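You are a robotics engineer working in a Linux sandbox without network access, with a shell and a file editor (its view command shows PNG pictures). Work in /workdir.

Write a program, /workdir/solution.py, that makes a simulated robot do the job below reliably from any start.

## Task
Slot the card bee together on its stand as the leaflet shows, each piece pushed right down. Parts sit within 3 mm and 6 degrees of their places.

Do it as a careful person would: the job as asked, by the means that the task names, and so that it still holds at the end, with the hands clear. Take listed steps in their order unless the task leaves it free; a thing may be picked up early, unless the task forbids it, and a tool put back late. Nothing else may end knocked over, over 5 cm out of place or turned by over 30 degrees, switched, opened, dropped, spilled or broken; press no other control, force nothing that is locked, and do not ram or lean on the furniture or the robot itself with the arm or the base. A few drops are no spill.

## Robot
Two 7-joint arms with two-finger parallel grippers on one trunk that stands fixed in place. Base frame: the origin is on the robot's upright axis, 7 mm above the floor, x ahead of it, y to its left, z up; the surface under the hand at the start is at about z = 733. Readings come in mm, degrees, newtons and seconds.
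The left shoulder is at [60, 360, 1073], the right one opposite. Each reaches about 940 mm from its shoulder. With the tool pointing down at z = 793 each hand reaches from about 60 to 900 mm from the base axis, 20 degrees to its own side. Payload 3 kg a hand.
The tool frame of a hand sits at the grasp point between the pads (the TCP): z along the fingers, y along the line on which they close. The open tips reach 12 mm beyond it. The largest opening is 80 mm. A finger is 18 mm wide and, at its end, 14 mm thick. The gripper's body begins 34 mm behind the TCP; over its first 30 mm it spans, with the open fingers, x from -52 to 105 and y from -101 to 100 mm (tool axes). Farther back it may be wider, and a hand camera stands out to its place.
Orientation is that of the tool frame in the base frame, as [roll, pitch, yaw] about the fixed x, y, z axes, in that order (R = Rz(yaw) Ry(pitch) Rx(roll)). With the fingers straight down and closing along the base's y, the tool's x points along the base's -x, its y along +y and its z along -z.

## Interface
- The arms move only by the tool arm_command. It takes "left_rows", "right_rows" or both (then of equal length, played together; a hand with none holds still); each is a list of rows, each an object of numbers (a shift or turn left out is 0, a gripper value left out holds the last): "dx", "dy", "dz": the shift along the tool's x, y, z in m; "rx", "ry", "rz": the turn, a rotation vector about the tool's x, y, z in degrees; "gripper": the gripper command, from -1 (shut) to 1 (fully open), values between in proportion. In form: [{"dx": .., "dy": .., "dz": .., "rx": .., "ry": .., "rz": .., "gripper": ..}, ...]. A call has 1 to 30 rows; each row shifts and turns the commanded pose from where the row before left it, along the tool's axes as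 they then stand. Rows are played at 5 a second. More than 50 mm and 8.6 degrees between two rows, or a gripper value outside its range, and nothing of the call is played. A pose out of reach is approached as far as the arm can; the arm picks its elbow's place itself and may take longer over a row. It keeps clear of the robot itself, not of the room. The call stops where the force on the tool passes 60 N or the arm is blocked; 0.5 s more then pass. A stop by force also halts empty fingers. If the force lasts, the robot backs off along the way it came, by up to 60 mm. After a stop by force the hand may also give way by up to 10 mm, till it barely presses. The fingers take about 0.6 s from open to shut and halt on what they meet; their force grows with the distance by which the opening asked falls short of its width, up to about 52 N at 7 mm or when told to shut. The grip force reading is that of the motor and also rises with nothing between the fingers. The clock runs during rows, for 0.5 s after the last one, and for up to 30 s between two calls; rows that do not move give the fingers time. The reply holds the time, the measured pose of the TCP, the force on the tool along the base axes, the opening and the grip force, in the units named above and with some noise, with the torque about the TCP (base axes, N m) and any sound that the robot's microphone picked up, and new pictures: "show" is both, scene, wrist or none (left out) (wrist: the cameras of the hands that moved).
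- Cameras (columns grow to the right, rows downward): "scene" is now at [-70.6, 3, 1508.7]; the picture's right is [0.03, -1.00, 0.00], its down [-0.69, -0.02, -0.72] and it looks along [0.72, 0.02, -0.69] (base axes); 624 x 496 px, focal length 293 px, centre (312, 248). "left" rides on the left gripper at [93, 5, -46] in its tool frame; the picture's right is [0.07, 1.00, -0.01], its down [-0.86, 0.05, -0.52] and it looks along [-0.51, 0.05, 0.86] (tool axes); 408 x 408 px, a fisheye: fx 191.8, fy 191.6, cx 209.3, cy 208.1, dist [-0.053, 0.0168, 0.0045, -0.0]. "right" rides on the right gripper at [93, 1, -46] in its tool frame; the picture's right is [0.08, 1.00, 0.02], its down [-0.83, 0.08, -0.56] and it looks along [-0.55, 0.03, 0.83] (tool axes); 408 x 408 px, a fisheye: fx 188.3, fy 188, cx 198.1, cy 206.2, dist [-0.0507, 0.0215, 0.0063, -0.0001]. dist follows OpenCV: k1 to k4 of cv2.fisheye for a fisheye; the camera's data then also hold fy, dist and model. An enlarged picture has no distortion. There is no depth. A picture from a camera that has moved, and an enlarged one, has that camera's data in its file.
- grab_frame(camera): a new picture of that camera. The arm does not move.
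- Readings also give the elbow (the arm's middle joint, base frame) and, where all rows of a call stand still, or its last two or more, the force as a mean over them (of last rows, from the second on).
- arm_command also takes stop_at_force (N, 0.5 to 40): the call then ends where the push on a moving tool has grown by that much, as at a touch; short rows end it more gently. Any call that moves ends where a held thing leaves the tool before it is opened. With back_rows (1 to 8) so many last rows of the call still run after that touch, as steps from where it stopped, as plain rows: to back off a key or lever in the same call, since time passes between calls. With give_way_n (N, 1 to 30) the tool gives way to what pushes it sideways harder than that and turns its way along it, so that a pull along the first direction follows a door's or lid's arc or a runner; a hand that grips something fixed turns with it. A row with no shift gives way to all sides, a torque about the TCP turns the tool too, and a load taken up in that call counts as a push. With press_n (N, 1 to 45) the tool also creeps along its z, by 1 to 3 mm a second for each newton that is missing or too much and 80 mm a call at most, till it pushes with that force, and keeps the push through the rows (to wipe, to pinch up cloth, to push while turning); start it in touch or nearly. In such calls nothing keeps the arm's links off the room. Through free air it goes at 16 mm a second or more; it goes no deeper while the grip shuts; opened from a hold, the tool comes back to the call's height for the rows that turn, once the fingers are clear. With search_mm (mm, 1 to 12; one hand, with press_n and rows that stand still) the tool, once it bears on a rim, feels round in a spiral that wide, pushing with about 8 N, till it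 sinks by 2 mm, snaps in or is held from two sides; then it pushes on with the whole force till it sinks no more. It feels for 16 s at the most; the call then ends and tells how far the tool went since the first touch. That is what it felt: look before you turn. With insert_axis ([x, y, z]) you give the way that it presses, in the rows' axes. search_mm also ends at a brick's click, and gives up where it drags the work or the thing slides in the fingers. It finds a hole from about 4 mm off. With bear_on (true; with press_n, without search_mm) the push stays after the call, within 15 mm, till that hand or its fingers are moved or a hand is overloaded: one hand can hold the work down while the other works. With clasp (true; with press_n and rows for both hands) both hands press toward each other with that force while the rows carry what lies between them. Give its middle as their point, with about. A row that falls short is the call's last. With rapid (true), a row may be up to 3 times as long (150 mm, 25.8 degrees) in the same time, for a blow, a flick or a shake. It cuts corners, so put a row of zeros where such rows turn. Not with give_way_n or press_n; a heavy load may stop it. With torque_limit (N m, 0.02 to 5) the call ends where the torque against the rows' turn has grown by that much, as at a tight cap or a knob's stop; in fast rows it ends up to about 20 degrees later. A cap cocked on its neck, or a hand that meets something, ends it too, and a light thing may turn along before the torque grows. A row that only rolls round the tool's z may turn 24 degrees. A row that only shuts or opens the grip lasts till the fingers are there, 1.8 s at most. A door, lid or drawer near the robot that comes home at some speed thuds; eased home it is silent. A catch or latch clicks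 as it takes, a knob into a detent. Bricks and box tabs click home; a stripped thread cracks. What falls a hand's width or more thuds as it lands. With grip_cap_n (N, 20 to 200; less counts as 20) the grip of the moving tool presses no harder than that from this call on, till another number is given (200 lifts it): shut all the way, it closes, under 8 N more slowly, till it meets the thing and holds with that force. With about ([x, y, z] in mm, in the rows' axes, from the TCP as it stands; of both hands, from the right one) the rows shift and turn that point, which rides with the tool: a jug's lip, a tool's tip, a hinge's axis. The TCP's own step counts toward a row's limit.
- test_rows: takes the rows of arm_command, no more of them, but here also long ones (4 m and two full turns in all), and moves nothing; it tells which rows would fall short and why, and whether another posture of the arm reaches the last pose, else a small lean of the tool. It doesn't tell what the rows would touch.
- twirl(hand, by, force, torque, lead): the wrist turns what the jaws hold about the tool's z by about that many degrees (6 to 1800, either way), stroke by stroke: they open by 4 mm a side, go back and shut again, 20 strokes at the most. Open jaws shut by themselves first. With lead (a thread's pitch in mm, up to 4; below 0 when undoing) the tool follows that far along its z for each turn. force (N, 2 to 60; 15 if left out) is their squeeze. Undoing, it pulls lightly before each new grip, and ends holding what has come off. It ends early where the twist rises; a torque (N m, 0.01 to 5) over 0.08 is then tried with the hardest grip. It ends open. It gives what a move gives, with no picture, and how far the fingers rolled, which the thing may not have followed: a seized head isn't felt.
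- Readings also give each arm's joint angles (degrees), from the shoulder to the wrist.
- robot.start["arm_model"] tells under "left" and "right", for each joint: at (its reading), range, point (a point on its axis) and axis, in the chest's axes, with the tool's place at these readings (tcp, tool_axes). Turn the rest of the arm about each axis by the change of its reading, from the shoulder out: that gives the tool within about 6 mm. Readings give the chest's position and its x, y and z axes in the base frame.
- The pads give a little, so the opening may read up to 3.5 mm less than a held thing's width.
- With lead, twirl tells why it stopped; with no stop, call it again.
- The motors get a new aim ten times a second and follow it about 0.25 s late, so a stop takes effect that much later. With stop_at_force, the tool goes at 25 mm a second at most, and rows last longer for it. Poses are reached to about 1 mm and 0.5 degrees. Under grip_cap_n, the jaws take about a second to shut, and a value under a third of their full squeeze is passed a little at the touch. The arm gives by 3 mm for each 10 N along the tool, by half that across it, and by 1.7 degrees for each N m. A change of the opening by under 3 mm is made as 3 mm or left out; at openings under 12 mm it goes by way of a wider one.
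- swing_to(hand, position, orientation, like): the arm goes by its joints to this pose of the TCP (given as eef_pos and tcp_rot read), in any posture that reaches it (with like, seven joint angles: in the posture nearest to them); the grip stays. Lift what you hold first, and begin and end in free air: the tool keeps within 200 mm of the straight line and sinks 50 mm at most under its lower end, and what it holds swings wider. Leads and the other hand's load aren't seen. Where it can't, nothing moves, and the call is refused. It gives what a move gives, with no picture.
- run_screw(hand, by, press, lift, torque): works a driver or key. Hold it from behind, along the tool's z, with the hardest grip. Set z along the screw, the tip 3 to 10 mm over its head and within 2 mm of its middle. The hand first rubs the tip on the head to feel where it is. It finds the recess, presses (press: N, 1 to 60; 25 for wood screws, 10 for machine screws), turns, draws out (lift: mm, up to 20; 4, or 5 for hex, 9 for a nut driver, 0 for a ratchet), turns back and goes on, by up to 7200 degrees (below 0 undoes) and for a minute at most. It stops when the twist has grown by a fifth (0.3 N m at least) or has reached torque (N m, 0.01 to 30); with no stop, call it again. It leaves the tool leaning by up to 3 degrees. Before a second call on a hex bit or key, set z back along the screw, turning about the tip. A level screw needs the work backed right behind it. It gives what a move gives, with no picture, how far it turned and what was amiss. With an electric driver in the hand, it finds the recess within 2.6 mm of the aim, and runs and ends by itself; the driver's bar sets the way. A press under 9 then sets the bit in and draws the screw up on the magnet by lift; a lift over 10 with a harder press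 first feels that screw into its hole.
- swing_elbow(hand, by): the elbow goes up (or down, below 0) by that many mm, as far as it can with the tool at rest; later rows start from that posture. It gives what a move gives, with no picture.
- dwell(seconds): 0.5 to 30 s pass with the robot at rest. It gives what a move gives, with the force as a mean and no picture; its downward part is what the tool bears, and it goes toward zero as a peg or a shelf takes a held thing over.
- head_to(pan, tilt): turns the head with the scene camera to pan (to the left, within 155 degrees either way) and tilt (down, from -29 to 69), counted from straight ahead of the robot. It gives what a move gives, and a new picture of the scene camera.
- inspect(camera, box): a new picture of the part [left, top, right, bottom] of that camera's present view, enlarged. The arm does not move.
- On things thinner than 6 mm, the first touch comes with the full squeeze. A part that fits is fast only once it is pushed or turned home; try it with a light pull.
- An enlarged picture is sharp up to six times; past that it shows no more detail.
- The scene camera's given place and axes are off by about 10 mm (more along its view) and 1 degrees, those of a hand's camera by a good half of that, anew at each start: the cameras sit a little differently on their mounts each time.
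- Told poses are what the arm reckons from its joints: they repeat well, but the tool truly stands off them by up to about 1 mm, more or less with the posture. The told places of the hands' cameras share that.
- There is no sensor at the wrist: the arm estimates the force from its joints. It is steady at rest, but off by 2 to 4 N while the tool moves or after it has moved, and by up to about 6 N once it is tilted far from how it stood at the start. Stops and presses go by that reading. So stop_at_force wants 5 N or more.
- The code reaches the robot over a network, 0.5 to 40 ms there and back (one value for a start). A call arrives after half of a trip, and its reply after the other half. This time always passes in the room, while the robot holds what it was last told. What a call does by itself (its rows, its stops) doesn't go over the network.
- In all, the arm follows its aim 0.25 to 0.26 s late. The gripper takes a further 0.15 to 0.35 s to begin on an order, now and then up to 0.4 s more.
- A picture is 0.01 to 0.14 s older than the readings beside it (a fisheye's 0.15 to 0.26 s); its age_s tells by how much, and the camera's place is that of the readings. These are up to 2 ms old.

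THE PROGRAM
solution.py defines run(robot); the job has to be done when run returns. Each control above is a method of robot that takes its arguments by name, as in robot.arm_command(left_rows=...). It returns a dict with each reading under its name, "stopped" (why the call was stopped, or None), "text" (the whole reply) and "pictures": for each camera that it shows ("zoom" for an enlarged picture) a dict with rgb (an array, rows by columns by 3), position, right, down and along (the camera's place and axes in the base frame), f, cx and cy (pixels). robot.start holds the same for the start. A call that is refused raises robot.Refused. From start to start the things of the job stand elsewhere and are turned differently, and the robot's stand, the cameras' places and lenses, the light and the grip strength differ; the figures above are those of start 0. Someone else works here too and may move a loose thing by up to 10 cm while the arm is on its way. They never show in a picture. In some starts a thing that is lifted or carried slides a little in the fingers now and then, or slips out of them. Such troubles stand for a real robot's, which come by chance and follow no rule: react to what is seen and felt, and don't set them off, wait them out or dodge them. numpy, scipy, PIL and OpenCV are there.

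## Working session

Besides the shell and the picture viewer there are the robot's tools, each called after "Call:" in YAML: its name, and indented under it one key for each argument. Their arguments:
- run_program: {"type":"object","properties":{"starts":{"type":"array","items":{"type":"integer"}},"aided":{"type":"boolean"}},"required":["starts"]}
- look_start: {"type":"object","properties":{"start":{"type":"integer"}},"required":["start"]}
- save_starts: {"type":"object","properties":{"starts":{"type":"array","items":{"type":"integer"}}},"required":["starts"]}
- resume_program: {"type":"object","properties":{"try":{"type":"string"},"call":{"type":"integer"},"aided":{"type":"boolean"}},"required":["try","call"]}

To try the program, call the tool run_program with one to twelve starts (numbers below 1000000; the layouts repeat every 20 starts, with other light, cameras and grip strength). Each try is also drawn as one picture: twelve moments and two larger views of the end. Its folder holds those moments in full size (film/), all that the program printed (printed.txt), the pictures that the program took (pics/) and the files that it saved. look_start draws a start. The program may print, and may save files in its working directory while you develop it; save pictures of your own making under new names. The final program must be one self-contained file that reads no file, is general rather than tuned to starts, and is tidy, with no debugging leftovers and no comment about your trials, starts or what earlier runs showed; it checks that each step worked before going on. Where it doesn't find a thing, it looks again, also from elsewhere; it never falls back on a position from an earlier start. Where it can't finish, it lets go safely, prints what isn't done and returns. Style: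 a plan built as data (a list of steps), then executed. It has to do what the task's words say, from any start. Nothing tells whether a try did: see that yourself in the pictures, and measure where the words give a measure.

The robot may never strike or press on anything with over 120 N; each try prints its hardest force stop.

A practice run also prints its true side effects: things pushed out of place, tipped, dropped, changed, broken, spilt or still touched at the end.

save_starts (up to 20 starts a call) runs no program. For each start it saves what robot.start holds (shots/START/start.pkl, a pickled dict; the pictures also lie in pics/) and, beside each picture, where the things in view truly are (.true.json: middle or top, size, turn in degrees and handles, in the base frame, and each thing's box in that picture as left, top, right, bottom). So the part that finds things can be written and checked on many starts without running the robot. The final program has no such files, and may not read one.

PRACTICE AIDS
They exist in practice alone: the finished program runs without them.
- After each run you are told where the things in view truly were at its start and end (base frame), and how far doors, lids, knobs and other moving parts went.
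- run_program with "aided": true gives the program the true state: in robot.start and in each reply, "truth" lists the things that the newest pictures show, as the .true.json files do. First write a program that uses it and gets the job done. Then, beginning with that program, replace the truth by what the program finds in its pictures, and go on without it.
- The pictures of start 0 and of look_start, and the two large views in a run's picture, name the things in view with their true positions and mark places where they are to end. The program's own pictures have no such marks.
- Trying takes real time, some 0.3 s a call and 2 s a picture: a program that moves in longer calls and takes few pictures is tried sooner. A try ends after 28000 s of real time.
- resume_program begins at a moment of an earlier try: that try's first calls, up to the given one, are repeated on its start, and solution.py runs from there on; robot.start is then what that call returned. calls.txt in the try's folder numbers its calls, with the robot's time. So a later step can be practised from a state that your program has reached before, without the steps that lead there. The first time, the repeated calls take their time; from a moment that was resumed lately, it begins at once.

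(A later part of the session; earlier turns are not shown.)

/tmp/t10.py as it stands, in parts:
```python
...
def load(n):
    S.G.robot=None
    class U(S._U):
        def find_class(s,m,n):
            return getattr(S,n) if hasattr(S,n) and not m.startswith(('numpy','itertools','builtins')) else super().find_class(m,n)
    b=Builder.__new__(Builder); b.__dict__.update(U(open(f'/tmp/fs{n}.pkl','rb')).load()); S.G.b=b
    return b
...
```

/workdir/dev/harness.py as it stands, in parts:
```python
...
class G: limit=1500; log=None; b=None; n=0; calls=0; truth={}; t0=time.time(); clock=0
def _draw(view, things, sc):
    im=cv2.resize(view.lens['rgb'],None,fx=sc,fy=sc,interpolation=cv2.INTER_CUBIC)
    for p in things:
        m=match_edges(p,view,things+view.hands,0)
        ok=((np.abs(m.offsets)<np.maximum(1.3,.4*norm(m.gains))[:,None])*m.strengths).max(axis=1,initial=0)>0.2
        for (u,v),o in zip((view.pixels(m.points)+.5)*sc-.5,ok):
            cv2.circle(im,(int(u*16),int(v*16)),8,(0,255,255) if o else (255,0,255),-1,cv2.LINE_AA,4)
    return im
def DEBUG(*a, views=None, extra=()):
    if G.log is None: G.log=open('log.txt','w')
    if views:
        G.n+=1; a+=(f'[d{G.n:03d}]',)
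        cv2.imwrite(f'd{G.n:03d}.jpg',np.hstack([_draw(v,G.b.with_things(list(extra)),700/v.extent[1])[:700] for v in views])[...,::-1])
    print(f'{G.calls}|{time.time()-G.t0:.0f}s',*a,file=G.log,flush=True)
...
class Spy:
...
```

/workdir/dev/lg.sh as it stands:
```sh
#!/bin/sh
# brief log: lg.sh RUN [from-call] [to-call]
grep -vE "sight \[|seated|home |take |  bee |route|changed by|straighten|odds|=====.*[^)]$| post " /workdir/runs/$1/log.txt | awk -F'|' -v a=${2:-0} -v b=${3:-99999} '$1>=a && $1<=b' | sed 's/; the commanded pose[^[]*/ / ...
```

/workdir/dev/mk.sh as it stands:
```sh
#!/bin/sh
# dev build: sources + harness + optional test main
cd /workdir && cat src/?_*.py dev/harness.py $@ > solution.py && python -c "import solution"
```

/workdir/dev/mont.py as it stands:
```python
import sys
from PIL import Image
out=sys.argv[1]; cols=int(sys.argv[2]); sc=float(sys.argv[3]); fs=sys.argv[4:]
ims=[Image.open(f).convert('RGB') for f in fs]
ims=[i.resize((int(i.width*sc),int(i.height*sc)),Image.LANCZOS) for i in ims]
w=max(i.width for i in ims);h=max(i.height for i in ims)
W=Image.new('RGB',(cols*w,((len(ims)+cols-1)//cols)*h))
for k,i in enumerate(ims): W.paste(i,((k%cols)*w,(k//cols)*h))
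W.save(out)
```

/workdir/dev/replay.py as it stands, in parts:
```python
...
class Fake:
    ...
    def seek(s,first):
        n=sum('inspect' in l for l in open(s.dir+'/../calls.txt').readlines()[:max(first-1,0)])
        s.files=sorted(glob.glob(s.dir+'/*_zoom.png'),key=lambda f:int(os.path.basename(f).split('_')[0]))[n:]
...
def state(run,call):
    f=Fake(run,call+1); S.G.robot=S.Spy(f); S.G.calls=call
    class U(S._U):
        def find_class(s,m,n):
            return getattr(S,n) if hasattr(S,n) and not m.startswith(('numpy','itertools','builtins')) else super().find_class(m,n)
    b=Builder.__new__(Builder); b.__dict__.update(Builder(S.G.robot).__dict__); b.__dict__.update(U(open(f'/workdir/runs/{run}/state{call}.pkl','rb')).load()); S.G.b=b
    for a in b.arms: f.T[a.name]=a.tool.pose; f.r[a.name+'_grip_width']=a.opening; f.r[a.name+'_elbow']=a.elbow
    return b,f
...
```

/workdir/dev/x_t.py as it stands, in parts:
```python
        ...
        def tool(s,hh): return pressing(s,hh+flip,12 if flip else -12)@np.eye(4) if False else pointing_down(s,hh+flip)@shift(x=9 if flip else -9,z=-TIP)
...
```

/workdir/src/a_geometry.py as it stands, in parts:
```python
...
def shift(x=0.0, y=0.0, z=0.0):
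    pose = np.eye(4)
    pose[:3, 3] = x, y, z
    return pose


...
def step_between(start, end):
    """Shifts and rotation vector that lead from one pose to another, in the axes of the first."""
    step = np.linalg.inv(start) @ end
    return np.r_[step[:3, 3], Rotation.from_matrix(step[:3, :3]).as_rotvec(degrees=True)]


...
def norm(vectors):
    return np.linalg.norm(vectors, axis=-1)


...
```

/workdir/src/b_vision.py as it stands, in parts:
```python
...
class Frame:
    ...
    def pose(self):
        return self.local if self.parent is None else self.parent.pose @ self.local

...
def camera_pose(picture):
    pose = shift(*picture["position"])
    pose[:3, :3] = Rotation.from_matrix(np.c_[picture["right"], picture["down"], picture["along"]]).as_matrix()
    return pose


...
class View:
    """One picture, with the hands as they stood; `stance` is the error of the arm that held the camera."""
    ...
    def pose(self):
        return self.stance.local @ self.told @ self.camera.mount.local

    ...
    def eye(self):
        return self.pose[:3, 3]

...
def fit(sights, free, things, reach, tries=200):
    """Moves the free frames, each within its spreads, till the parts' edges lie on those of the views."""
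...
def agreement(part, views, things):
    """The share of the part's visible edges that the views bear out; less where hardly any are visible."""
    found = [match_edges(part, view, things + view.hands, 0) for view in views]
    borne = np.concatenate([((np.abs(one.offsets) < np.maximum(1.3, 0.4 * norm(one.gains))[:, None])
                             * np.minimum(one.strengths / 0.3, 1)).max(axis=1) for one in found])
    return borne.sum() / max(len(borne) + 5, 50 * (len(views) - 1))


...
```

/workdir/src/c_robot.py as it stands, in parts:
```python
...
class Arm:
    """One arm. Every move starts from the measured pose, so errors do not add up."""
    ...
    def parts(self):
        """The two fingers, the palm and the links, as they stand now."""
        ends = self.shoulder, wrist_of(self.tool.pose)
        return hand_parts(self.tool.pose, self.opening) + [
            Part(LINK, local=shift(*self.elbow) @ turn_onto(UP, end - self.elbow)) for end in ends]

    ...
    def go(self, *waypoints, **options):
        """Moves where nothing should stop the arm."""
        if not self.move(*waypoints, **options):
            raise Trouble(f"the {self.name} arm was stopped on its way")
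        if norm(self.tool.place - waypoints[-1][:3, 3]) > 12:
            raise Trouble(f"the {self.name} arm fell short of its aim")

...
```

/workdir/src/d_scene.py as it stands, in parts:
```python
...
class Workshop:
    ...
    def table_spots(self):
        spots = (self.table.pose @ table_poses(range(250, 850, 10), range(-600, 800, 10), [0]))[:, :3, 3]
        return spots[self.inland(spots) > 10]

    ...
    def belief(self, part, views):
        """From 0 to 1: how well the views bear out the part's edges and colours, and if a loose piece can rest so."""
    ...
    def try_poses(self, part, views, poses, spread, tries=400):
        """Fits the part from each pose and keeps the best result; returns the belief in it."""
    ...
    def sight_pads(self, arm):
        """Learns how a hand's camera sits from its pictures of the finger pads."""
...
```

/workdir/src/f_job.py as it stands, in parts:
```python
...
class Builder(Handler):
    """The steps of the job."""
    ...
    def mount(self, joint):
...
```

View /tmp/bench_110_d013.jpg

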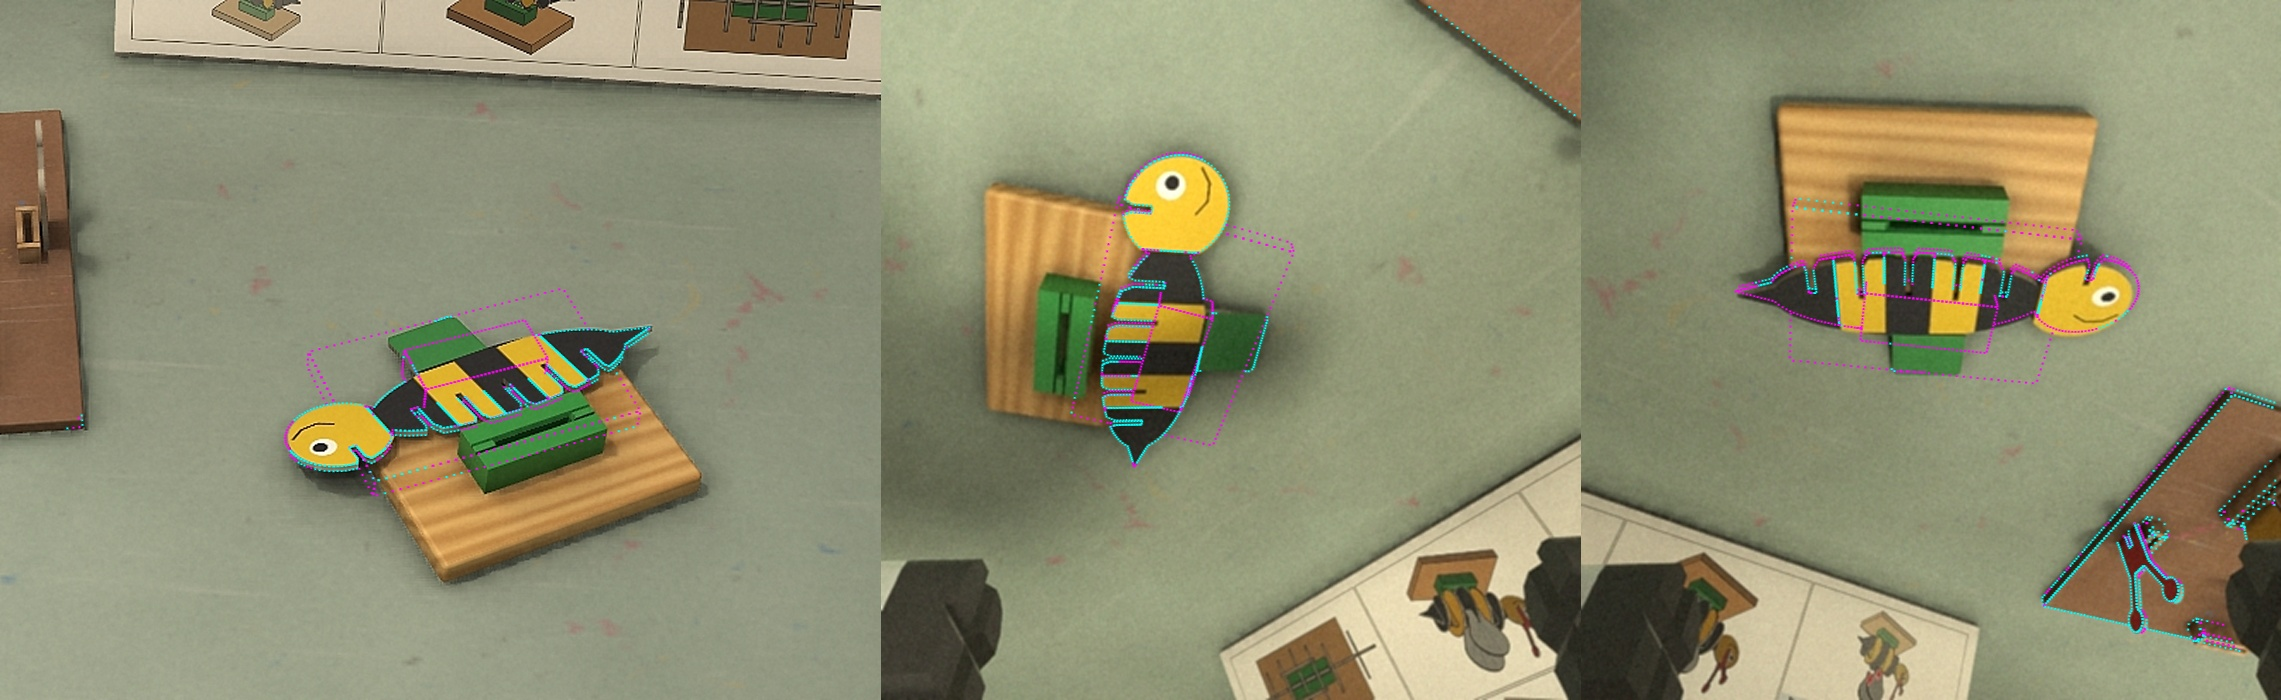

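```bash
cd /workdir && cat dev/res.sh dev/x_res.py; sh dev/res.sh 019_start45 305 9
```

```text
#!/bin/sh
# res.sh RUN CALL [STOP]
cd /workdir; (cat dev/x_res.py; echo "STATE='/workdir/runs/$1/state$2.pkl'; STOP=${3:-0}") > /tmp/x.py; sh dev/mk.sh /tmp/x.py
def MAIN(robot):
    b,done=LOAD(robot,STATE)
    if not hasattr(b,'rack_home'):
        d=b.__dict__.pop('rack_drawn',np.zeros(3)); b.rack_home=b.rack.local[:3,3]-d; b.stand_set=True; b.searched=[]
    if STOP: del PLAN[STOP:]
    G.limit=800; b.recover()
    execute(b,done)
```

Call:
resume_program:
  try: "019_start45"
  call: 305

```text
start 45: the program ran to its end; ended at 1946 s after 801 calls; force stops 0; side effects: none; picture: runs/031_start45/film.png
truly, at the start (base frame, mm): bee stand middle [646.0, -96.0, 747.0], turned -96.0 degrees; card bee body middle [696.0, 231.0, 780.0], turned -76.0 degrees; small black card disc middle [542.0, 269.0, 762.0], turned 89.0 degrees; yellow card disc middle [554.0, 200.0, 769.0], turned 104.0 degrees; large black card disc middle [544.0, 241.0, 772.0], turned 104.0 degrees; yellow card disc middle [582.0, 108.0, 769.0], turned 99.0 degrees; small black card disc middle [570.0, 148.0, 762.0], turned 98.0 degrees; card wing middle [626.0, 285.0, 777.0], turned -76.0 degrees; card wing middle [644.0, 208.0, 777.0], turned -76.0 degrees; card feeler piece middle [654.0, 107.0, 768.0], turned 108.0 degrees; bee parts rack middle [613.0, 200.0, 743.0], turned -76.0 degrees; bee leaflet middle [907.0, 16.0, 864.0], turned -87.0 degrees; crimper frame middle [835.0, -132.0, 1412.0], turned -86.0 degrees; top plate middle [809.0, -328.0, 1376.0], turned -86.0 degrees
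truly, at the end (base frame, mm): bee stand middle [501.0, -190.0, 747.0], turned -65.0 degrees; card bee body middle [500.0, -190.0, 786.0], turned -65.0 degrees; small black card disc middle [420.0, 310.0, 733.0], turned 119.0 degrees; yellow card disc middle [496.0, -181.0, 804.0], turned 117.0 degrees; large black card disc middle [506.0, -200.0, 804.0], turned 115.0 degrees; yellow card disc middle [515.0, -221.0, 804.0], turned 115.0 degrees; small black card disc middle [486.0, -160.0, 803.0], turned 115.0 degrees; card wing middle [586.0, 259.0, 777.0], turned -83.0 degrees; card wing middle [595.0, 181.0, 777.0], turned -83.0 degrees; card feeler piece middle [595.0, 81.0, 768.0], turned 101.0 degrees
front small disc: the small black disc did not slide along
.limit: raise SystemError('call limit')
                        ^^^^^^^^^^^^^^^^^^^^^^^^^^^^^^^
SystemError: call limit
```

```bash
cd /workdir && sh dev/lg.sh 031_start45 | grep -v "refind stand\| ! \|lying\|miss" | cut -c1-150 | head -70
```

```text
30|31s refind rack [613.5 197.8 733.2] [0.89, 0.86, 0.87, 0.82, 0.82, 0.86, 0.94] [d002]
42|50s seek yellow disc [ 512. -176. 808.2] [ 496.5 -180.6 809.7] [0.46, -0.89, 0.0] 0.956471860408783 [d003]
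54|75s slide yellow disc -1.8 3.3333333333333335 42 79 [-121.7 -32.7]
61|110s stroke left [623.4 127.4 760.3] 15 42 26 -6.2 [ 0.8 -0.5 2.2] [ 3.8 -1.3 4.3]
89|144s refind rack [583.3 183.3 733.2] [0.87, 0.86, 0.87, 0.81, 0.92, 0.93] [d007]
104|167s seek yellow disc [456. 88. 744.2] [462.8 85.2 739.4] [-0.14, -0, 0.99] 0.8238689303398132 [d008]
104|185s slide yellow disc -1.8 2.0 42 10 [-12. -95.3]
110|214s stroke left [467.6 136.2 749.5] -7 42 6 -0.6 [-0.5 -0.8 -0.8] [2.8 0.3 3.8]
137|244s refind rack [583. 183. 733.2] [0.88, 0.83, 0.85, 0.83, 0.91, 0.93] [d010]
151|266s seek yellow disc [456. 64. 736.2] [457.5 57.5 734.9] [-0, 0, 1.0] 0.8536840677261353 [d011]
157|273s edge (1, 0, 0) [-0.6 -0.8 0. 0. 0. 0.3] [d012]
157|281s push yellow disc [457.5 57.5 734.7] [427.4 90.9 734.7] 26
168|302s stroke left [443.3 35.4 746.7] 60 0 58 -2.8 [-0. -0.1 0.5] [ 1.5 -0.2 1.8]
174|307s push yellow disc [429.1 91.6 734.7] [411.3 260.7 734.7] 16
184|327s stroke left [420.9 63.3 746.7] 78 0 54 -2.6 [0.2 0.5 0.4] [ 0.3 -0.7 2.6]
190|331s push yellow disc [412.3 253.8 734.7] [492.6 501.1 734.7] -35
202|357s stroke left [399.8 220.5 746.7] 66 0 51 -2.5 [0.7 0. 0.1] [ 0.8 -0.5 1.4]
208|362s push yellow disc [488.6 499.4 734.7] [314.6 692.6 734.7] 10
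220|390s stroke left [521.8 484.4 746.7] 156 0 51 -2.7 [ 0.4 -0.1 -0.3] [ 0.8 -2.7 2.7]
226|395s push yellow disc [317. 692.8 734.7] [256.4 731.4 734.7] 17
235|406s stroke left [340. 667.1 746.7] 132 0 54 -2.9 [-0.2 0.5 0.3] [ 0.4 -1.3 2.6]
241|410s push yellow disc [261.2 756.2 734.7] [256.4 731.4 734.7] 12
250|422s stroke left [276. 784.1 746.7] 66 0 55 -2.6 [ 0. -0.6 -0.5] [ 0.3 -1. 2.2]
256|427s push yellow disc [256.8 730.4 734.7] [201.1 763.7 734.7] 11
265|440s stroke left [288.5 719.7 746.7] 162 0 55 -2.8 [ 0.1 -0. 0.3] [ 1.2 -1.3 2.7]
271|445s push yellow disc [203.6 763.9 734.7] [186.1 765.2 734.7] -5
279|453s stroke left [236.4 771. 746.7] -168 0 55 -2.8 [ 0.4 -0.2 -0.1] [-0.3 0.1 2.7]
285|458s push yellow disc [189.2 766. 734.7] [185.9 766.8 734.7] 0
293|466s stroke left [226.7 757.4 746.7] 168 0 48 -2.6 [-0. -0.1 -0.2] [-0.5 -0.9 3.5]
328|533s sink [-0.7 0.1 2.6 0. 0.3 -0.2]
344|570s slide small black disc -1.8 2.0 42 77 [-112.9 -15.6]
352|600s stroke left [561. 155.8 759.1] 8 42 26 -4.7 [-0.9 -1. -0.6] [ 5. -1.8 4. ]
380|628s refind rack [567.2 176.7 733.2] [0.9, 0.81, 0.83, 0.79, 0.93] [d027]
395|647s seek small black disc [440. 144. 736.2] [434.8 148.5 735.3] [-0.01, -0.01, 1.0] 0.7337203621864319 [d028]
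401|653s edge (1, 0, 0) [-2.8 -1.8 0. 0. 0. 0.1] [d029]
403|784s slide small black disc 3 0 12 16 [-29.8 -3.4]
410|808s stroke left [424.5 150.3 749.9] -174 12 6 -1.5 [-0.5 0.1 -2.7] [3.6 0.9 8.9]
439|838s refind rack [566.9 176.6 733.2] [0.9, 0.85, 0.83, 0.84, 0.94] [d031]
453|856s seek small black disc [408. 144. 736.2] [404.6 145.6 735.6] [-0.02, -0.02, 1.0] 0.7227259874343872 [d032]
459|863s edge (1, 0, 0) [-0.1 0. 0. 0. 0. -0. ] [d033]
459|863s push small black disc [404.6 145.6 734.7] [431.8 404.2 734.7] -35
472|888s stroke left [408.3 112.9 746.7] 96 0 40 -2.7 [0.6 0.3 0.4] [ 0.7 -1.3 1. ]
478|893s TROUBLE the small black disc did not slide along
478|893s ===== front small disc (recover)
506|925s refind rack [566.9 176.8 733.2] [0.9, 0.86, 0.85, 0.79, 0.94] [d036]
520|948s seek small black disc [432. 400. 736.2] [431.2 404.7 735.1] [-0.01, 0.01, 1.0] 0.5964714288711548 [d037]
530|968s seek small black disc [384. 360. 808.2] [430.9 405.1 735.4] [-0.02, 0.01, 1.0] 0.7237508296966553 [d038]
541|982s edge (1, 0, 0) [0.1 0.1 0. 0. 0. 0. ] [d040]
541|982s push small black disc [430.9 405.1 734.7] [461.8 500.2 734.7] 100
559|1011s stroke left [406.3 397.3 746.7] 18 0 46 -2.7 [-0.4 0.4 0.2] [ 1.9 -1.9 1.3]
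565|1016s push small black disc [464.7 496.5 734.7] [290.8 689.7 734.7] -1
577|1042s stroke left [491.4 485.5 746.7] 156 0 45 -2.5 [ 0.1 0.2 -0.2] [ 0.9 -1.2 2.1]
583|1047s push small black disc [294.4 689.1 734.7] [251.7 731.8 734.7] 0
592|1059s stroke left [321.4 674.2 746.7] 150 0 43 -2.6 [-0.5 -0.1 0.3] [ 0.6 -2.7 2. ]
598|1064s push small black disc [254.6 730.9 734.7] [194.4 755.1 734.7] 4
607|1077s stroke left [285.5 717. 746.7] 156 0 39 -2.8 [ 0.2 0.6 -0. ] [ 0.8 -1.3 1.8]
613|1082s push small black disc [197.7 754.5 734.7] [182.1 755.6 734.7] -5
621|1092s stroke left [227.8 754.6 746.7] -180 0 44 -2.7 [ 0.4 -0. -0.8] [ 2.2 -1.1 2.9]
627|1097s push small black disc [185. 755.8 734.7] [182.3 754.1 734.7] -5
635|1108s stroke left [198.8 774.1 746.7] -132 0 46 -2.7 [-0.8 0. -0.4] [ 1.5 -1.4 3. ]
670|1173s sink [-0.3 0.2 2.9 0.2 0.2 -0. ]
686|1201s slide small black disc -1.8 2.0 42 43 [ 8. 53.4]
692|1218s stroke left [495.4 236.1 768. ] 51 42 26 -3.6 [ 0.9 0.7 -0.3] [ 5.5 -2.6 2.8]
719|1249s refind rack [567.6 176.7 733.2] [0.88, 0.8, 0.82, 0.79] [d052]
731|1266s seek small black disc [504. 296. 752.2] [502.5 304.3 741.7] [-0.03, 0.27, 0.96] 0.8628342151641846 [d053]
731|1284s slide small black disc -1.8 1.0 -20 32 [-65.7 52.4]
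737|1316s stroke left [542.9 285.7 758.2] 171 20 6 -4.5 [ 0.1 -0. -1.4] [ 2.6 -2.6 2.3]
766|1353s refind rack [565.6 177.8 733.2] [0.89, 0.84, 0.83, 0.85] [d055]
780|1371s seek small black disc [480. 320. 736.2] [478.6 320.5 739.1] [-0.02, 0.16, 0.99] 0.7792362570762634 [d056]
780|1389s slide small black disc -1.8 1.0 20 12 [-71.3 10.2]
```

```bash
cd /workdir && grep lying runs/031_start45/log.txt | cut -c1-100 | tail -8; python3 - <<'E'
import cv2,numpy as np
a=cv2.imread('/workdir/runs/031_start45/d037.jpg'); b=cv2.imread('/workdir/runs/031_start45/d034.jpg')
c=[a[200:500,290:590],a[200:500,1080:1380],a[200:500,1780:2080],b[200:500,200:500]]
cv2.imwrite('/tmp/m.jpg',cv2.resize(np.hstack(c),None,fx=1.6,fy=1.6))
E
```

```text
299|471s lying [-0.1 -2.   0.5] 0.52 [d021]
478|893s lying [-2.2 -2.8 10.3] 0.46 [d034]
565|1016s lying [ 2.3 -4.   5.3] 0.53 [d041]
583|1047s lying [-0.5 -3.6  3.2] 0.6 [d042]
598|1064s lying [ 0.5 -3.1 -7.7] 0.57 [d043]
613|1082s lying [-0.5 -3.4  4.9] 0.62 [d044]
627|1097s lying [-1.2 -2.7  5.5] 0.59 [d045]
641|1112s lying [-1.9 -0.4  7.9] 0.55 [d046]
```

View /tmp/m.jpg

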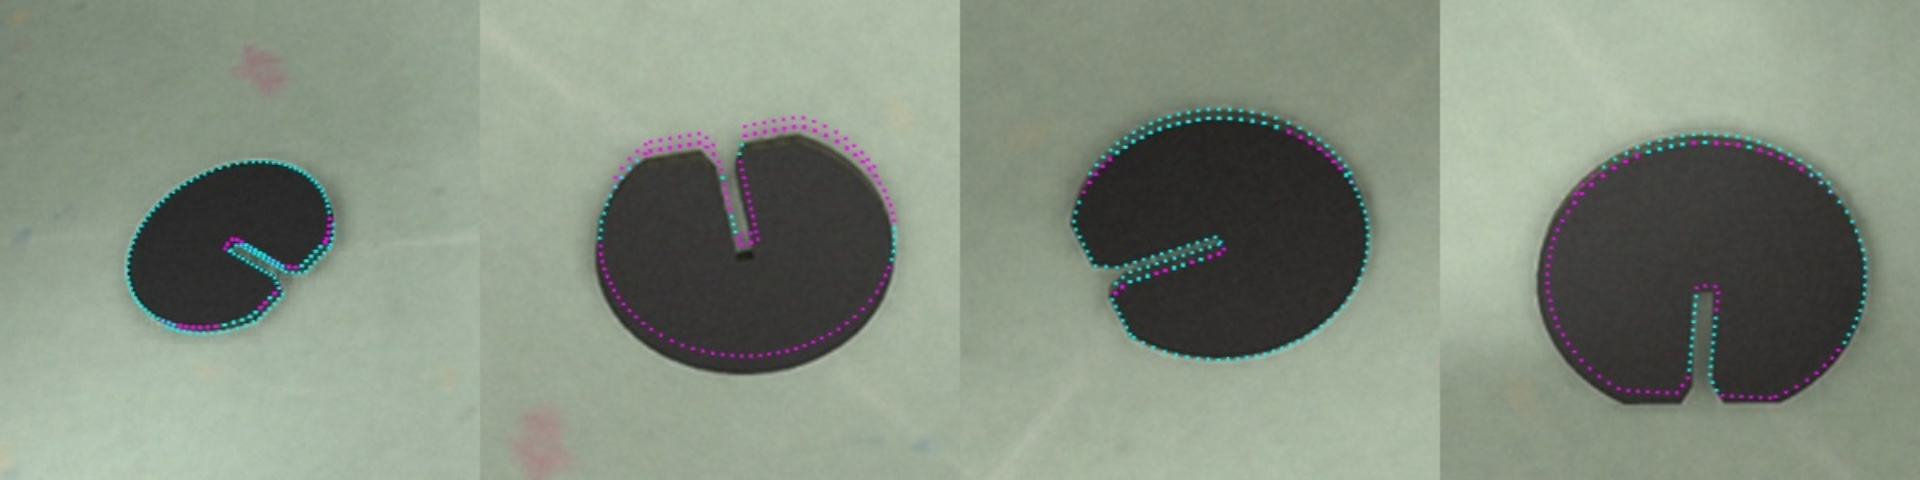

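```bash
cd /workdir && grep -h "END" runs/031_start45/log.txt runs/030*/log.txt; python3 - <<'E'
import json
d=json.load(open('/workdir/shots/45/pics/000_scene.true.json')); T=d['things'] if isinstance(d,dict) else d
for t in T[:3]+T[10:11]: print(t['name'],t['size'],t['foot_top_z'])
E
grep -h " lying " runs/02[2-8]*/log.txt | awk '{print $(NF-1)}' | tr '\n' ' '; cat > /tmp/t13.py <<'E'
import sys; sys.path.insert(0,'/workdir/dev')
from replay import *
for run,call in (('019_start45',305),('031_start45',478)):
    b,f=state(run,call)
    print(b.size.value,b.table.place,[step_between(np.eye(4),c.mount.local) for c in b.cameras.values()])
E
python3 /tmp/t13.py
```

```text
801|1432s END k 0.931 z 733.2 slab [171.1 807.7 733.2] 4.0 cpu 335
550|825s END k 0.968 z 748.5 slab [347.8 753.1 748.5] -6.5 cpu 66
442|798s END k 0.963 z 741.0 slab [262.  721.7 741. ] -1.8 cpu 52
729|1336s END k 1.055 z 742.1 slab [327.5 651.5 742.1] -0.7 cpu 468
496|880s END k 0.965 z 746.7 slab [278.1 660.  746.7] 4.5 cpu 57
843|1105s END k 0.985 z 737.2 slab [278.4 707.7 737.2] 1.8 cpu 203
417|663s END k 0.983 z 732.0 slab [201.9 776.1 732. ] 5.8 cpu 49
bee stand [130.0, 84.0, 30.0] [732.0, 762.0]
card bee body [188.0, 3.0, 82.0] [739.0, 821.0]
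small black card disc [3.0, 50.0, 47.0] [739.0, 786.0]
bee parts rack [260.0, 218.0, 22.0] [732.0, 754.0]
0.8386644721031189 0.8155156373977661 0.8211622834205627 0.8304776549339294 0.8272197246551514 0.8629227876663208 0.8379665017127991 0.8513942956924438 0.8340386748313904 0.128524990730194 0.86 0.86 0.07 0.86 0.84 0.81 0.86 0.83 0.83 0.84 0.83 0.81 0.81 0.81 0.81 0.82 0.81 0.81 0.81 0.81 0.81 0.81 0.81 0.82 0.81 0.81 0.81 0.82 0.81 0.81 0.81 0.81 0.81 0.81 0.82 0.81 0.82 0.82 0.82 0.82 0.81 0.81 0.82 0.81 0.81 0.82 0.82 0.81 0.81 0.82 0.82 0.81 0.81 0.81 0.81 0.81 0.81 0.81 0.81 0.81 0.81 0.81 0.82 0.82 0.81 0.82 0.82 0.82 0.81 0.81 0.82 0.82 0.82 0.81 0.81 0.82 0.82 0.82 0.81 0.81 0.81 0.81 0.81 0.82 0.81 0.82 0.82 0.81 0.81 0.81 0.82 0.81 0.81 0.82 0.81 0.82 0.81 0.81 0.81 0.81 0.82 0.81 0.82 0.81 0.81 0.81 0.81 0.82 0.81 0.82 0.81 0.81 0.82 0.81 0.81 0.81 0.82 0.82 0.82 0.82 0.82 0.81 0.81 0.81 0.82 0.82 0.82 0.82 0.81 0.81 0.81 0.81 0.81 0.82 0.81 0.82 0.82 0.81 0.82 0.81 0.81 0.82 0.81 0.81 0.82 0.82 0.81 0.81 0.82 0.82 0.82 0.81 0.81 0.81 0.82 0.81 0.82 0.82 0.81 0.82 0.82 0.82 0.82 0.82 0.81 0.81 0.81 0.81 0.81 0.81 0.81 0.82 0.81 0.81 0.82 0.81 0.81 0.87 0.88 0.87 0.8 0.83 0.86 0.85 0.79 0.83 0.85 0.82 0.58 0.9308519987197653 [  0.    0.  733.2] [array([ 1.7, -3.1, -1. ,  0.1,  0.3,  0.1]), array([ 0.4, -0. , -1.5,  0.1, -0.2, -0.2]), array([3.3, 0.5, 5.7, 0.4, 0. , 0.5])]
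0.9308519987197653 [  0.    0.  733.2] [array([ 1.7, -3.1, -1. ,  0.1,  0.3,  0.1]), array([ 0.4, -0. , -1.5,  0.1, -0.2, -0.2]), array([3.3, 0.5, 5.7, 0.4, 0. , 0.5])]
```

```bash
cd /workdir && cat > /tmp/t13.py <<'E'
import sys; sys.path.insert(0,'/workdir/dev')
from replay import *
b,f=state('031_start45',478)
f.seek(0); L=open('/workdir/runs/031_start45/calls.txt').readlines(); print(len(L),len(f.files),f.files[:2])
p=min(b.pieces,key=lambda p:norm(p.middle-(431,404,735)))
cam=b.arm.tool.pose@b.arm.camera_in_tool
fn=min(f.files,key=lambda fn:norm(np.array(json.load(open(fn[:-3]+'json'))['position'])-cam[:3,3]))
pic=f.pic(fn); print({k:v for k,v in pic.items() if k!='rgb'},pic['rgb'].shape,cam[:3,3],p.middle)
v=View(pic,b.cameras[b.arm],b.arm.parts[:2],b.things,b.table_spots())
for sp in ((4,0,4,0,6,0),(4,5,4,0,6,0),(4,5,4,5,6,5)):
    o=p.pose; r=b.try_poses(p,[v],[p.pose],np.array(sp)); S.DEBUG(r,step_between(o,p.pose),p.middle,views=[v])
E
python3 /tmp/t13.py; python3 dev/mont.py /tmp/m.jpg 3 0.9 tmp/d001.jpg tmp/d002.jpg tmp/d003.jpg
```

```text
1106 157 ['/workdir/runs/031_start45/pics/353_zoom.png', '/workdir/runs/031_start45/pics/354_zoom.png']
{'position': [476.1, 487.9, 896.5], 'right': [0.8806, -0.4712, 0.0511], 'down': [-0.4122, -0.7082, 0.5733], 'along': [-0.2339, -0.5259, -0.8177], 'f': 434.8, 'cx': 235.3, 'cy': 236.8, 'age_s': 0.222} (408, 408, 3) [476.1 488.1 896.4] [431.2 400.7 734.7]
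478|0s 0.45245790481567383 [0.  0.  0.  0.  0.1 0. ] [431.2 400.8 734.7] [d001]
478|0s 0.6195975165525611 [ 1.   6.   2.8 -0.   3.8  0. ] [431.8 403.7 740.7] [d002]
478|0s 0.703546466002565 [-0.   0.   0.1  0.4 -0.2  0.8] [431.9 403.7 740.7] [d003]
```

View /tmp/m.jpg

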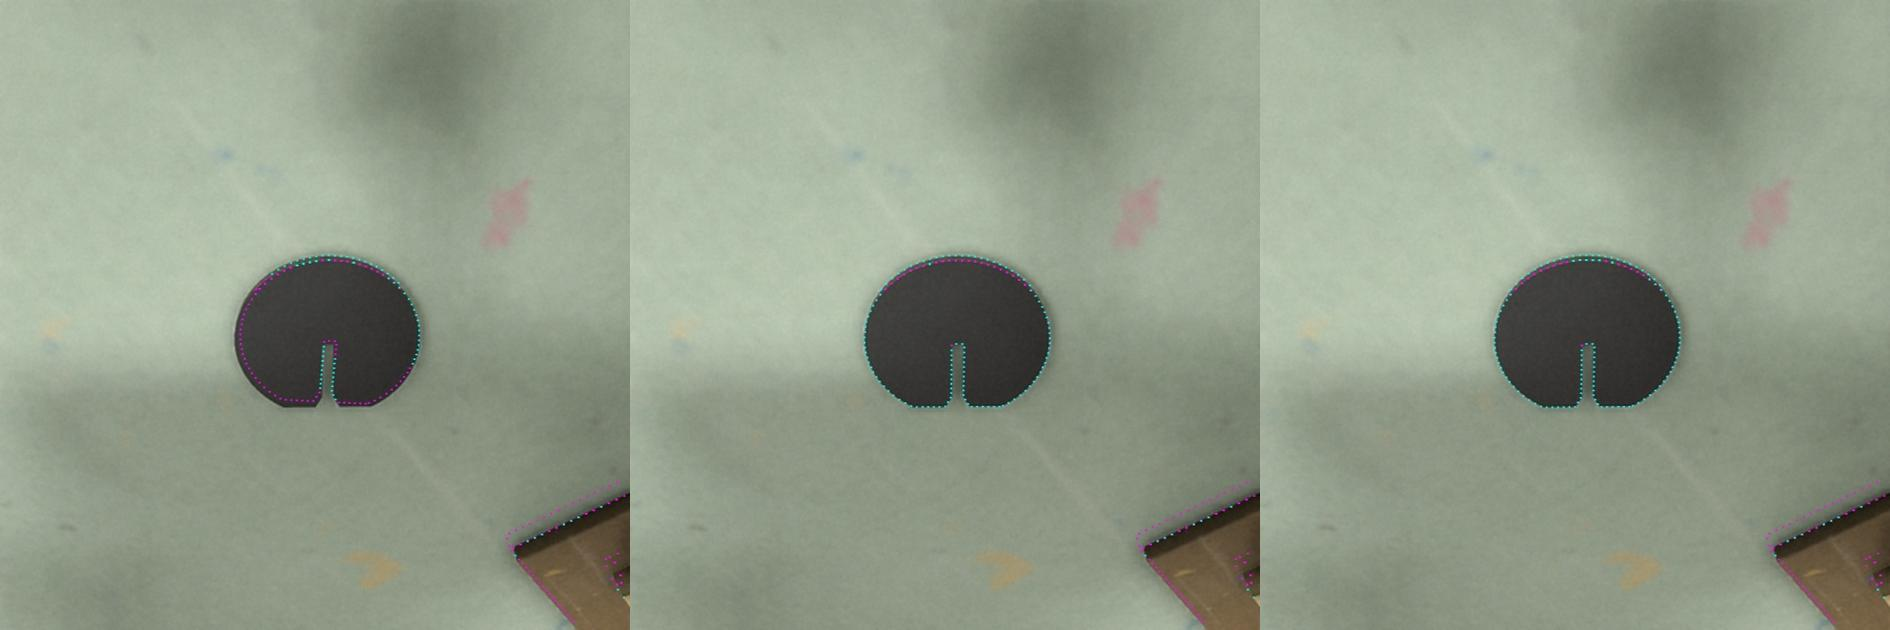

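```bash
cd /workdir && grep -h " lying " runs/031*/log.txt | cut -c1-60 | head -9; sed -n 776,784p runs/031_start45/calls.txt; grep " take \| sight " runs/031_start45/log.txt | cut -c1-220; ls runs/031_start45/pics | sed -n '150,160p'
```

```text
174|307s lying [ 1.5 -0.8  5.1] 0.55 [d013]
190|331s lying [-5.2 -4.4 -6.9] 0.55 [d014]
208|361s lying [ -3.4   0.9 -33.6] 0.52 [d015]
226|395s lying [ 0.3 -2.2 17.4] 0.57 [d016]
241|410s lying [24.8  2.4 12.1] 0.56 [d017]
256|427s lying [-1.2 -0.5 10.7] 0.54 [d018]
271|445s lying [ 1.  -2.4 -4.6] 0.54 [d019]
285|458s lying [ 1.6 -2.8  0.1] 0.54 [d020]
299|471s lying [-0.1 -2.   0.5] 0.52 [d021]
776 1369.9 s arm_command
777 1371.0 s arm_command
778 1372.0 s arm_command
779 1373.1 s arm_command
780 1374.6 s arm_command
781 1375.5 s arm_command
782 1376.2 s arm_command
783 1376.2 s inspect
784 1377.8 s arm_command
317|514s sight [-0.9 -1.   0.2  0.   0.   0.1] [ 0.5 -0.2  9.3 -0.   1.7 -0.2] [-0.  -0.1  0.2 -0.2  0.1  0.1] [-1.2  0.3  0.2] [0.9, 0.91, 0.88, 0.9] [d023]
322|521s sight [-0.   0.1  0.1  0.   0.  -0. ] [-0.7  0.   0.9  0.   0.   0. ] [ 0.1 -0.1  0.1  0.  -0.1 -0.1] [-0.2 -0.4  0.6] [0.88, 0.89, 0.83, 0.8] [d024]
659|1155s sight [-0.2 -0.6 -0.2  0.   0.   0.2] [ 4.1  0.2  8.2 -0.1 -1.5  0.2] [-0.4  0.  -0.1 -0.2 -0.  -0.2] [-0.1  0.1 -0.7] [0.9, 0.87, 0.95, 0.83] [d048]
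664|1162s sight [-0.2 -0.1  0.2  0.   0.  -0.1] [-2.1 -0.1  0.3 -0.4 -0.  -0.5] [-0.  -0.1  0.1  0.1 -0.   0.1] [-0.2  0.7  0.3] [0.86, 0.88, 0.87, 0.81] [d049]
478_zoom.png
481_zoom.json
481_zoom.png
482_zoom.json
482_zoom.png
485_zoom.json
485_zoom.png
488_zoom.json
488_zoom.png
491_zoom.json
491_zoom.png
```

```bash
cd /workdir && for r in runs/019* runs/02[5-8]*; do echo $r $(grep -h " lying " $r/log.txt | awk '{printf "%.2f ", $(NF-1)}' | cut -c1-80); done; grep -h "survey\|felt" runs/019_start45/log.txt runs/030*/log.txt | cut -c1-150; grep " take " runs/019_start45/log.txt | cut -c1-200
```

```text
runs/019_start41 0.86 0.22 0.86 0.85 0.86 0.85 0.87 0.88 0.86 0.87 0.87 0.21 0.88 0.88 0.87 0.87
runs/019_start43
runs/019_start45
runs/019_start47 0.85 0.86 0.82 0.86 0.82 0.85 0.86 0.86 0.87 0.86 0.85 0.83 0.84
runs/025_start108 0.86 0.84 0.81 0.86 0.83 0.83 0.84 0.83 0.81 0.81 0.81 0.81 0.82 0.81 0.81 0.81
runs/026_start110 0.87 0.88 0.87 0.80 0.83 0.86 0.85 0.79 0.83 0.85 0.82
runs/027_start45
runs/028_start45 0.58
35|61s survey [0.87, 0.94, 0.85, 0.84, 0.83, 0.82, 0.89, 0.85, 0.92, 0.91, 0.96] [d001]
44|83s felt -1.2802793052146626
44|85s survey [0.86, 0.93, 0.82, 0.81, 0.85, 0.82, 0.89, 0.89, 0.96, 0.94, 0.91] [d001]
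44|84s felt 0.18756433100588765
44|86s survey [0.85, 0.87, 0.8, 0.78, 0.82, 0.79, 0.91, 0.89, 0.92, 0.92, 0.95] [d001]
44|84s felt 0.05335234695610325
44|87s survey [0.83, 0.94, 0.79, 0.79, 0.85, 0.86, 0.88, 0.88, 0.45, 0.54, 0.95] [d001]
44|82s felt -5.163453695144767
44|83s survey [0.85, 0.91, 0.83, 0.83, 0.82, 0.83, 0.88, 0.85, 0.88, 0.81, 0.93] [d001]
44|70s felt -0.3420861687171737
44|71s survey [0.87, 0.9, 0.77, 0.8, 0.8, 0.83, 0.82, 0.85, 0.92, 0.91, 0.91] [d001]
44|72s felt 0.0026047883304727293
44|73s survey [0.87, 0.85, 0.86, 0.84, 0.87, 0.85, 0.86, 0.81, 0.89, 0.87, 0.92] [d001]
54|99s take body [ 0.2 -0.6  3.  -0.3 -0.6 -0.1] [-0.1 -1.5  0.5  0.1  0.3  0.3] [-1.  -0.5 -0.4] [0.9, 0.98] 0 [d003]
82|150s take large black disc [ 1.3 -2.8  0.7  0.1  0.7  1.2] [-0.3  0.8  0.4  0.1  0.1 -0.4] [ 0.5  0.1 -0.9] [0.94, 0.44] 0 [d007]
114|187s take large black disc [ 0.9 -2.7  0.5 -0.3  0.   0. ] [-0.2  2.2  0.5 -0.  -0.1  0. ] [ 0.1  1.6 -0.6] [0.93, 0.94] 0 [d011]
204|340s take large black disc [-2.4  3.2  0.9  0.3 -0.4  0.5] [ 0.5 -2.8  0.8  0.2  0.1 -0.6] [ 0.4  1.7 -1.2] [0.94, 0.83] 5 [d021]
230|390s take yellow disc [-2.6 -1.   0.7 -0.6 -0.1  0.3] [ 0.  -0.3  0.2 -1.  -0.   0.4] [-0.  -0.3 -0.4] [0.93, 0.64] 24 [d025]
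```

```bash
cd /workdir && cat > /tmp/t13.py <<'E'
import sys; sys.path.insert(0,'/workdir/dev')
from replay import *
for c in (35,305):
    b,f=state('019_start45',c); print(c,b.table.pose[:3,3],b.size.value,b.arm.camera_in_tool[:3,3])
import re
for run in ('019_start45','031_start45'):
  for c in sorted(int(re.findall(r'state(\d+)',x)[0]) for x in glob.glob(f'/workdir/runs/{run}/state*.pkl'))[1:]:
    b,f=state(run,c); f.seek(0)
    cam=b.arm.tool.pose@b.arm.camera_in_tool
    fn=min(f.files,key=lambda fn:norm(np.array(json.load(open(fn[:-3]+'json'))['position'])-cam[:3,3]))
    pic=f.pic(fn); d=step_between(cam,camera_pose(pic))
    if norm(d[:3])<10: print(run,c,d)
# free stance on left-hand views of the rack
for run,c,lo,hi in (('019_start45',35,0,20),('031_start45',42,0,12)):
    b,f=state(run,c); f.seek(0); print(b.rack.place,b.stand.place)
    for fn in f.files[lo:hi]:
        pic=f.pic(fn)
        if pic['rgb'].shape[1]!=408 or pic['f']>700: continue
        for arm in b.arms:
            v=View(pic,b.cameras[arm],[],b.things,b.table_spots())
            b.fit(b.things,[v],{v.stance:(5,5,5,0,0,0)},10,500); b.fit(b.things,[v],{v.stance:(3,3,3,0,0,0)},3,100)
            print(fn[-12:],arm.name,v.eye,v.stance.place,[round(b.belief(t,[v]),2) for t in (b.rack,b.stand)])
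E
python3 /tmp/t13.py
```

```text
35 [  0.    0.  733.2] 0.9308519987197653 [ 93.7  -1.9 -46.2]
305 [  0.    0.  733.2] 0.9308519987197653 [ 93.7  -1.9 -46.2]
019_start45 35 [-0.3 -1.2 -0.5 -0.  -0.   0.1]
019_start45 36 [-0.3 -1.2 -0.5 -0.  -0.   0.1]
019_start45 48 [-0.3 -1.2 -0.5 -0.  -0.   0.1]
019_start45 77 [ 0.2  0.2 -0.1  0.  -0.1  0. ]
019_start45 82 [ 0.2  0.1 -0.4  0.   0.   0.1]
019_start45 105 [ 0.3 -0.1  0.3 -0.  -0.2  0.1]
019_start45 162 [ 0.9 -0.1  0.2 -0.5  0.1  0.2]
019_start45 166 [ 0.9 -0.1  0.2 -0.5  0.1  0.2]
019_start45 196 [-0.4  0.  -0.9  0.3  0.2 -0.1]
019_start45 225 [ 0.1 -0.  -0.1  0.   0.   0.1]
019_start45 305 [ 0.6  0.   1.   0.2 -0.2  0.2]
019_start45 311 [-0.2 -0.   0.2 -0.1  0.   0. ]
019_start45 339 [-0.2 -0.   0.8  0.2  0.1  0.2]
019_start45 358 [-0.7 -0.2  0.9 -0.2  0.5  0.5]
019_start45 377 [ 0.   0.7  0.6  0.4 -0.1  0.2]
019_start45 396 [ 0.  -0.1  0.7  0.1 -0.1  0. ]
019_start45 415 [-1.6 -0.1 -0.8  0.2 -0.1 -0.4]
019_start45 434 [-0.3 -0.2  0.9  0.2 -0.2  0.2]
019_start45 453 [-0.4 -1.9 -0.5  0.1 -0.1 -0.1]
019_start45 473 [ 0.4 -0.9 -0.1  0.1 -0.2 -0.1]
031_start45 50 [-0.2  0.4  0.   0.   0.1  0.1]
031_start45 336 [ 0.1 -0.2  0.  -0.1  0.   0.1]
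031_start45 478 [ 0.1  0.2  0.  -0.1 -0.1 -0.1]
031_start45 530 [ 0.2 -0.1  0.3  0.1  0.3 -0.1]
031_start45 678 [-0.   0.  -0.1 -0.   0.1  0.1]
031_start45 801 [ 0.4 -0.7  0.1 -0.2  0.2  0.2]
[613.3 200.5 733.2] [646.8 -96.3 733.2]
011_zoom.png left [ 342.8  539.9 1045.1] [0. 0. 0.] [0.0, 0.0]
011_zoom.png right [ 345.   538.5 1047.3] [0. 0. 0.] [0.0, 0.0]
015_zoom.png left [ 341.5  542.6 1041.8] [-1.2  2.7 -3.2] [0.81, 0.0]
015_zoom.png right [ 342.5  545.2 1038. ] [-2.6  6.7 -9.2] [0.79, 0.0]
016_zoom.png left [ 342.8  539.9 1045.1] [0. 0. 0.] [0.0, 0.0]
016_zoom.png right [ 345.   538.5 1047.3] [0. 0. 0.] [0.0, 0.0]
019_zoom.png left [ 351.8 -537.9 1039.8] [0. 0. 0.] [0.0, 0.0]
019_zoom.png right [ 353.9 -539.3 1042.2] [0. 0. 0.] [0.0, 0.0]
023_zoom.png left [ 351.8 -537.9 1039.9] [0. 0. 0.] [0.0, 0.0]
023_zoom.png right [ 353.9 -539.3 1042.3] [0. 0. 0.] [0.0, 0.0]
024_zoom.png left [ 352.1 -546.9 1040.1] [ 0.3 -9.   0.2] [0.0, 0.9]
024_zoom.png right [ 350.7 -544.3 1045.6] [-3.1 -5.   3.3] [0.0, 0.92]
027_zoom.png left [ 436.8  348.2 1048.3] [ 1.1  0.4 -4.2] [0.85, 0.94]
027_zoom.png right [ 439.4  350.5 1046.8] [ 2.7  5.1 -7.9] [0.85, 0.88]
032_zoom.png left [ 448.9   94.3 1055. ] [ 4.1 -2.6  4. ] [0.87, 0.0]
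032_zoom.png right [ 446.5   97.  1054.9] [-0.7 -0.1  1.5] [0.85, 0.0]
036_zoom.png left [ 452.5  -62.  1007.6] [ 0.9 -4.6  4.5] [0.0, 0.96]
036_zoom.png right [ 453.1  -58.7 1007.7] [-0.3  0.3  2.2] [0.0, 0.97]
039_zoom.png left [ 586.9 -267.7 1004.9] [ 5.5 -0.1  1.9] [0.77, 0.81]
039_zoom.png right [ 583.5 -267.6 1006.2] [ 0.3 -1.6  0.9] [0.76, 0.86]
045_zoom.png left [ 638.6 -182.7  878. ] [3.  0.3 4.4] [0.06, 0.95]
045_zoom.png right [ 637.  -182.6  878.1] [-0.2 -1.4  2.2] [0.1, 0.96]
060_zoom.png left [589.4 302.  960.6] [ 1.3 -0.2 -4.2] [0.73, 0.01]
060_zoom.png right [591.5 302.4 960.8] [ 4.3  2.8 -6. ] [0.8, 0.01]
064_zoom.png left [676.3 326.1 891.6] [ 1.7  1.5 -5.1] [0.65, 0.01]
064_zoom.png right [677.6 325.1 890.1] [ 3.8  2.9 -8.8] [0.57, 0.01]
[613.5 197.8 733.2] [ 501.2 -190.6  738. ]
358_zoom.png left [ 431.2  -14.5 1046.9] [-2.8 -2.7  9.4] [0.0, 0.9]
358_zoom.png right [ 434.1  -13.6 1046.8] [0.6 0.6 7.1] [0.0, 0.79]
361_zoom.png left [ 312.7 -224.5 1046.1] [ 1.7 -4.5  9.3] [0.0, 0.78]
361_zoom.png right [ 312.2 -221.6 1046.3] [-1.1 -0.5  7.1] [0.0, 0.86]
371_zoom.png left [ 491.3   55.5 1028.1] [ 0.4  0.3 -4.9] [0.84, 0.0]
371_zoom.png right [ 488.5   57.3 1028.9] [-4.8  1.3 -6.2] [0.83, 0.0]
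374_zoom.png left [ 452.6  294.6 1028.2] [ 0.9  0.2 -4.7] [0.87, 0.0]
374_zoom.png right [ 454.3  297.5 1027.8] [ 1.4  5.4 -7.3] [0.87, 0.0]
379_zoom.png left [ 401.9  623.8 1042.3] [-0.1  2.8 -3. ] [0.78, 0.0]
379_zoom.png right [ 403.4  624.9 1035.8] [ -0.9   5.3 -11.7] [0.79, 0.0]
```

```bash
cd /workdir && cat > /tmp/t14.py <<'E'
import sys,time; sys.path.insert(0,'/workdir/dev')
from replay import *
Arm.straighten=lambda *a: None
rows=[]
for run in sys.argv[1:]:
    f=Fake(run); S.G.robot=S.Spy(f); S.G.calls=0; b=Builder(S.G.robot); S.G.b=b
    b.slab.local = shift(390, 600); f.files=f.files[5:]
    ims=[]
    for arm in b.arms:
        arm.go(camera_pose(f.pic(f.files[0]))@np.linalg.inv(arm.camera_in_tool)); s=b.sight_pads(arm)
        print(run,arm.name,step_between(np.eye(4),b.cameras[arm].mount.local),(arm.camera_in_tool@b.cameras[arm].mount.local)[:3,3],[round(agreement(p,[v],[]),2) for p,v in s])
        ims+=[S._draw(v,v.hands,1.3) for p,v in s[::2]]
    rows+=[np.hstack(ims[:3]),np.hstack(ims[3:])]
cv2.imwrite('/tmp/m.jpg',np.vstack(rows[:2])[...,::-1])
E
python3 /tmp/t14.py 019_start45 030_start214 030_start209 030_start211 030_start212 030_start215 030_start216
```

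```text
019_start45 left [ 1.9 -3.8 -0.6 -0.4  0.2  0.1] [ 97.2   0.1 -44.6] [0.43, 0.41, 0.0, 0.39, 0.38, 0.0]
019_start45 right [ 0.8  0.2 -1.6  0.2 -0.3 -0.2] [ 86.    0.4 -42.6] [0.61, 0.64, 0.0, 0.63, 0.7, 0.0]
030_start214 left [3.2 6.3 6.  0.2 0.4 0. ] [ 85.1  -3.7 -44.6] [0.6, 0.69, 0.0, 0.54, 0.74, 0.0]
030_start214 right [-1.2 -1.9 -0.1  0.5  0.8  0.5] [ 88.7  -4.9 -40.6] [0.32, 0.4, 0.0, 0.29, 0.33, 0.0]
030_start209 left [-1.1  2.1 -2.4  0.1  0.2 -0.6] [ 91.3   2.7 -50.5] [0.59, 0.69, 0.0, 0.6, 0.55, 0.0]
030_start209 right [-1.6 -2.5  3.1  0.1  0.3  0.4] [ 92.5   4.2 -42.8] [0.79, 0.74, 0.0, 0.49, 0.54, 0.0]
030_start211 left [ 9.6 -0.5 -6.9 -0.2 -0.2 -0.4] [ 89.9   7.7 -51.7] [0.35, 0.26, 0.0, 0.15, 0.17, 0.0]
030_start211 right [ 2.9  6.2  1.6 -0.3 -0.2  0.5] [ 83.    6.7 -46.4] [0.79, 0.71, 0.0, 0.58, 0.65, 0.0]
030_start212 left [-2.1  0.4  6.   0.1  0.  -0.3] [ 84.3   0.1 -41.4] [0.73, 0.74, 0.0, 0.7, 0.72, 0.0]
030_start212 right [-1.4  4.6 -4.9 -0.1 -0.2 -0.3] [ 83.3   2.3 -50.1] [0.74, 0.71, 0.0, 0.43, 0.63, 0.0]
030_start215 left [ 2.7  7.9 19.  -0.4 -0.4 -0.1] [ 71.4   0.2 -30.7] [0.74, 0.73, 0.0, 0.67, 0.76, 0.0]
030_start215 right [ 5.3  0.5  8.2 -0.1  0.3 -0.2] [ 83.8   3.5 -40.9] [0.74, 0.74, 0.0, 0.65, 0.71, 0.0]
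030_start216 left [ 2.   3.8 12.5  0.1  0.2 -0.5] [ 72.3   7.3 -34.2] [0.7, 0.6, 0.0, 0.54, 0.74, 0.0]
030_start216 right [-3.1  2.5  0.3 -0.6 -0.1 -0.3] [ 88.1  -0.3 -44.7] [0.74, 0.72, 0.0, 0.4, 0.65, 0.0]
```

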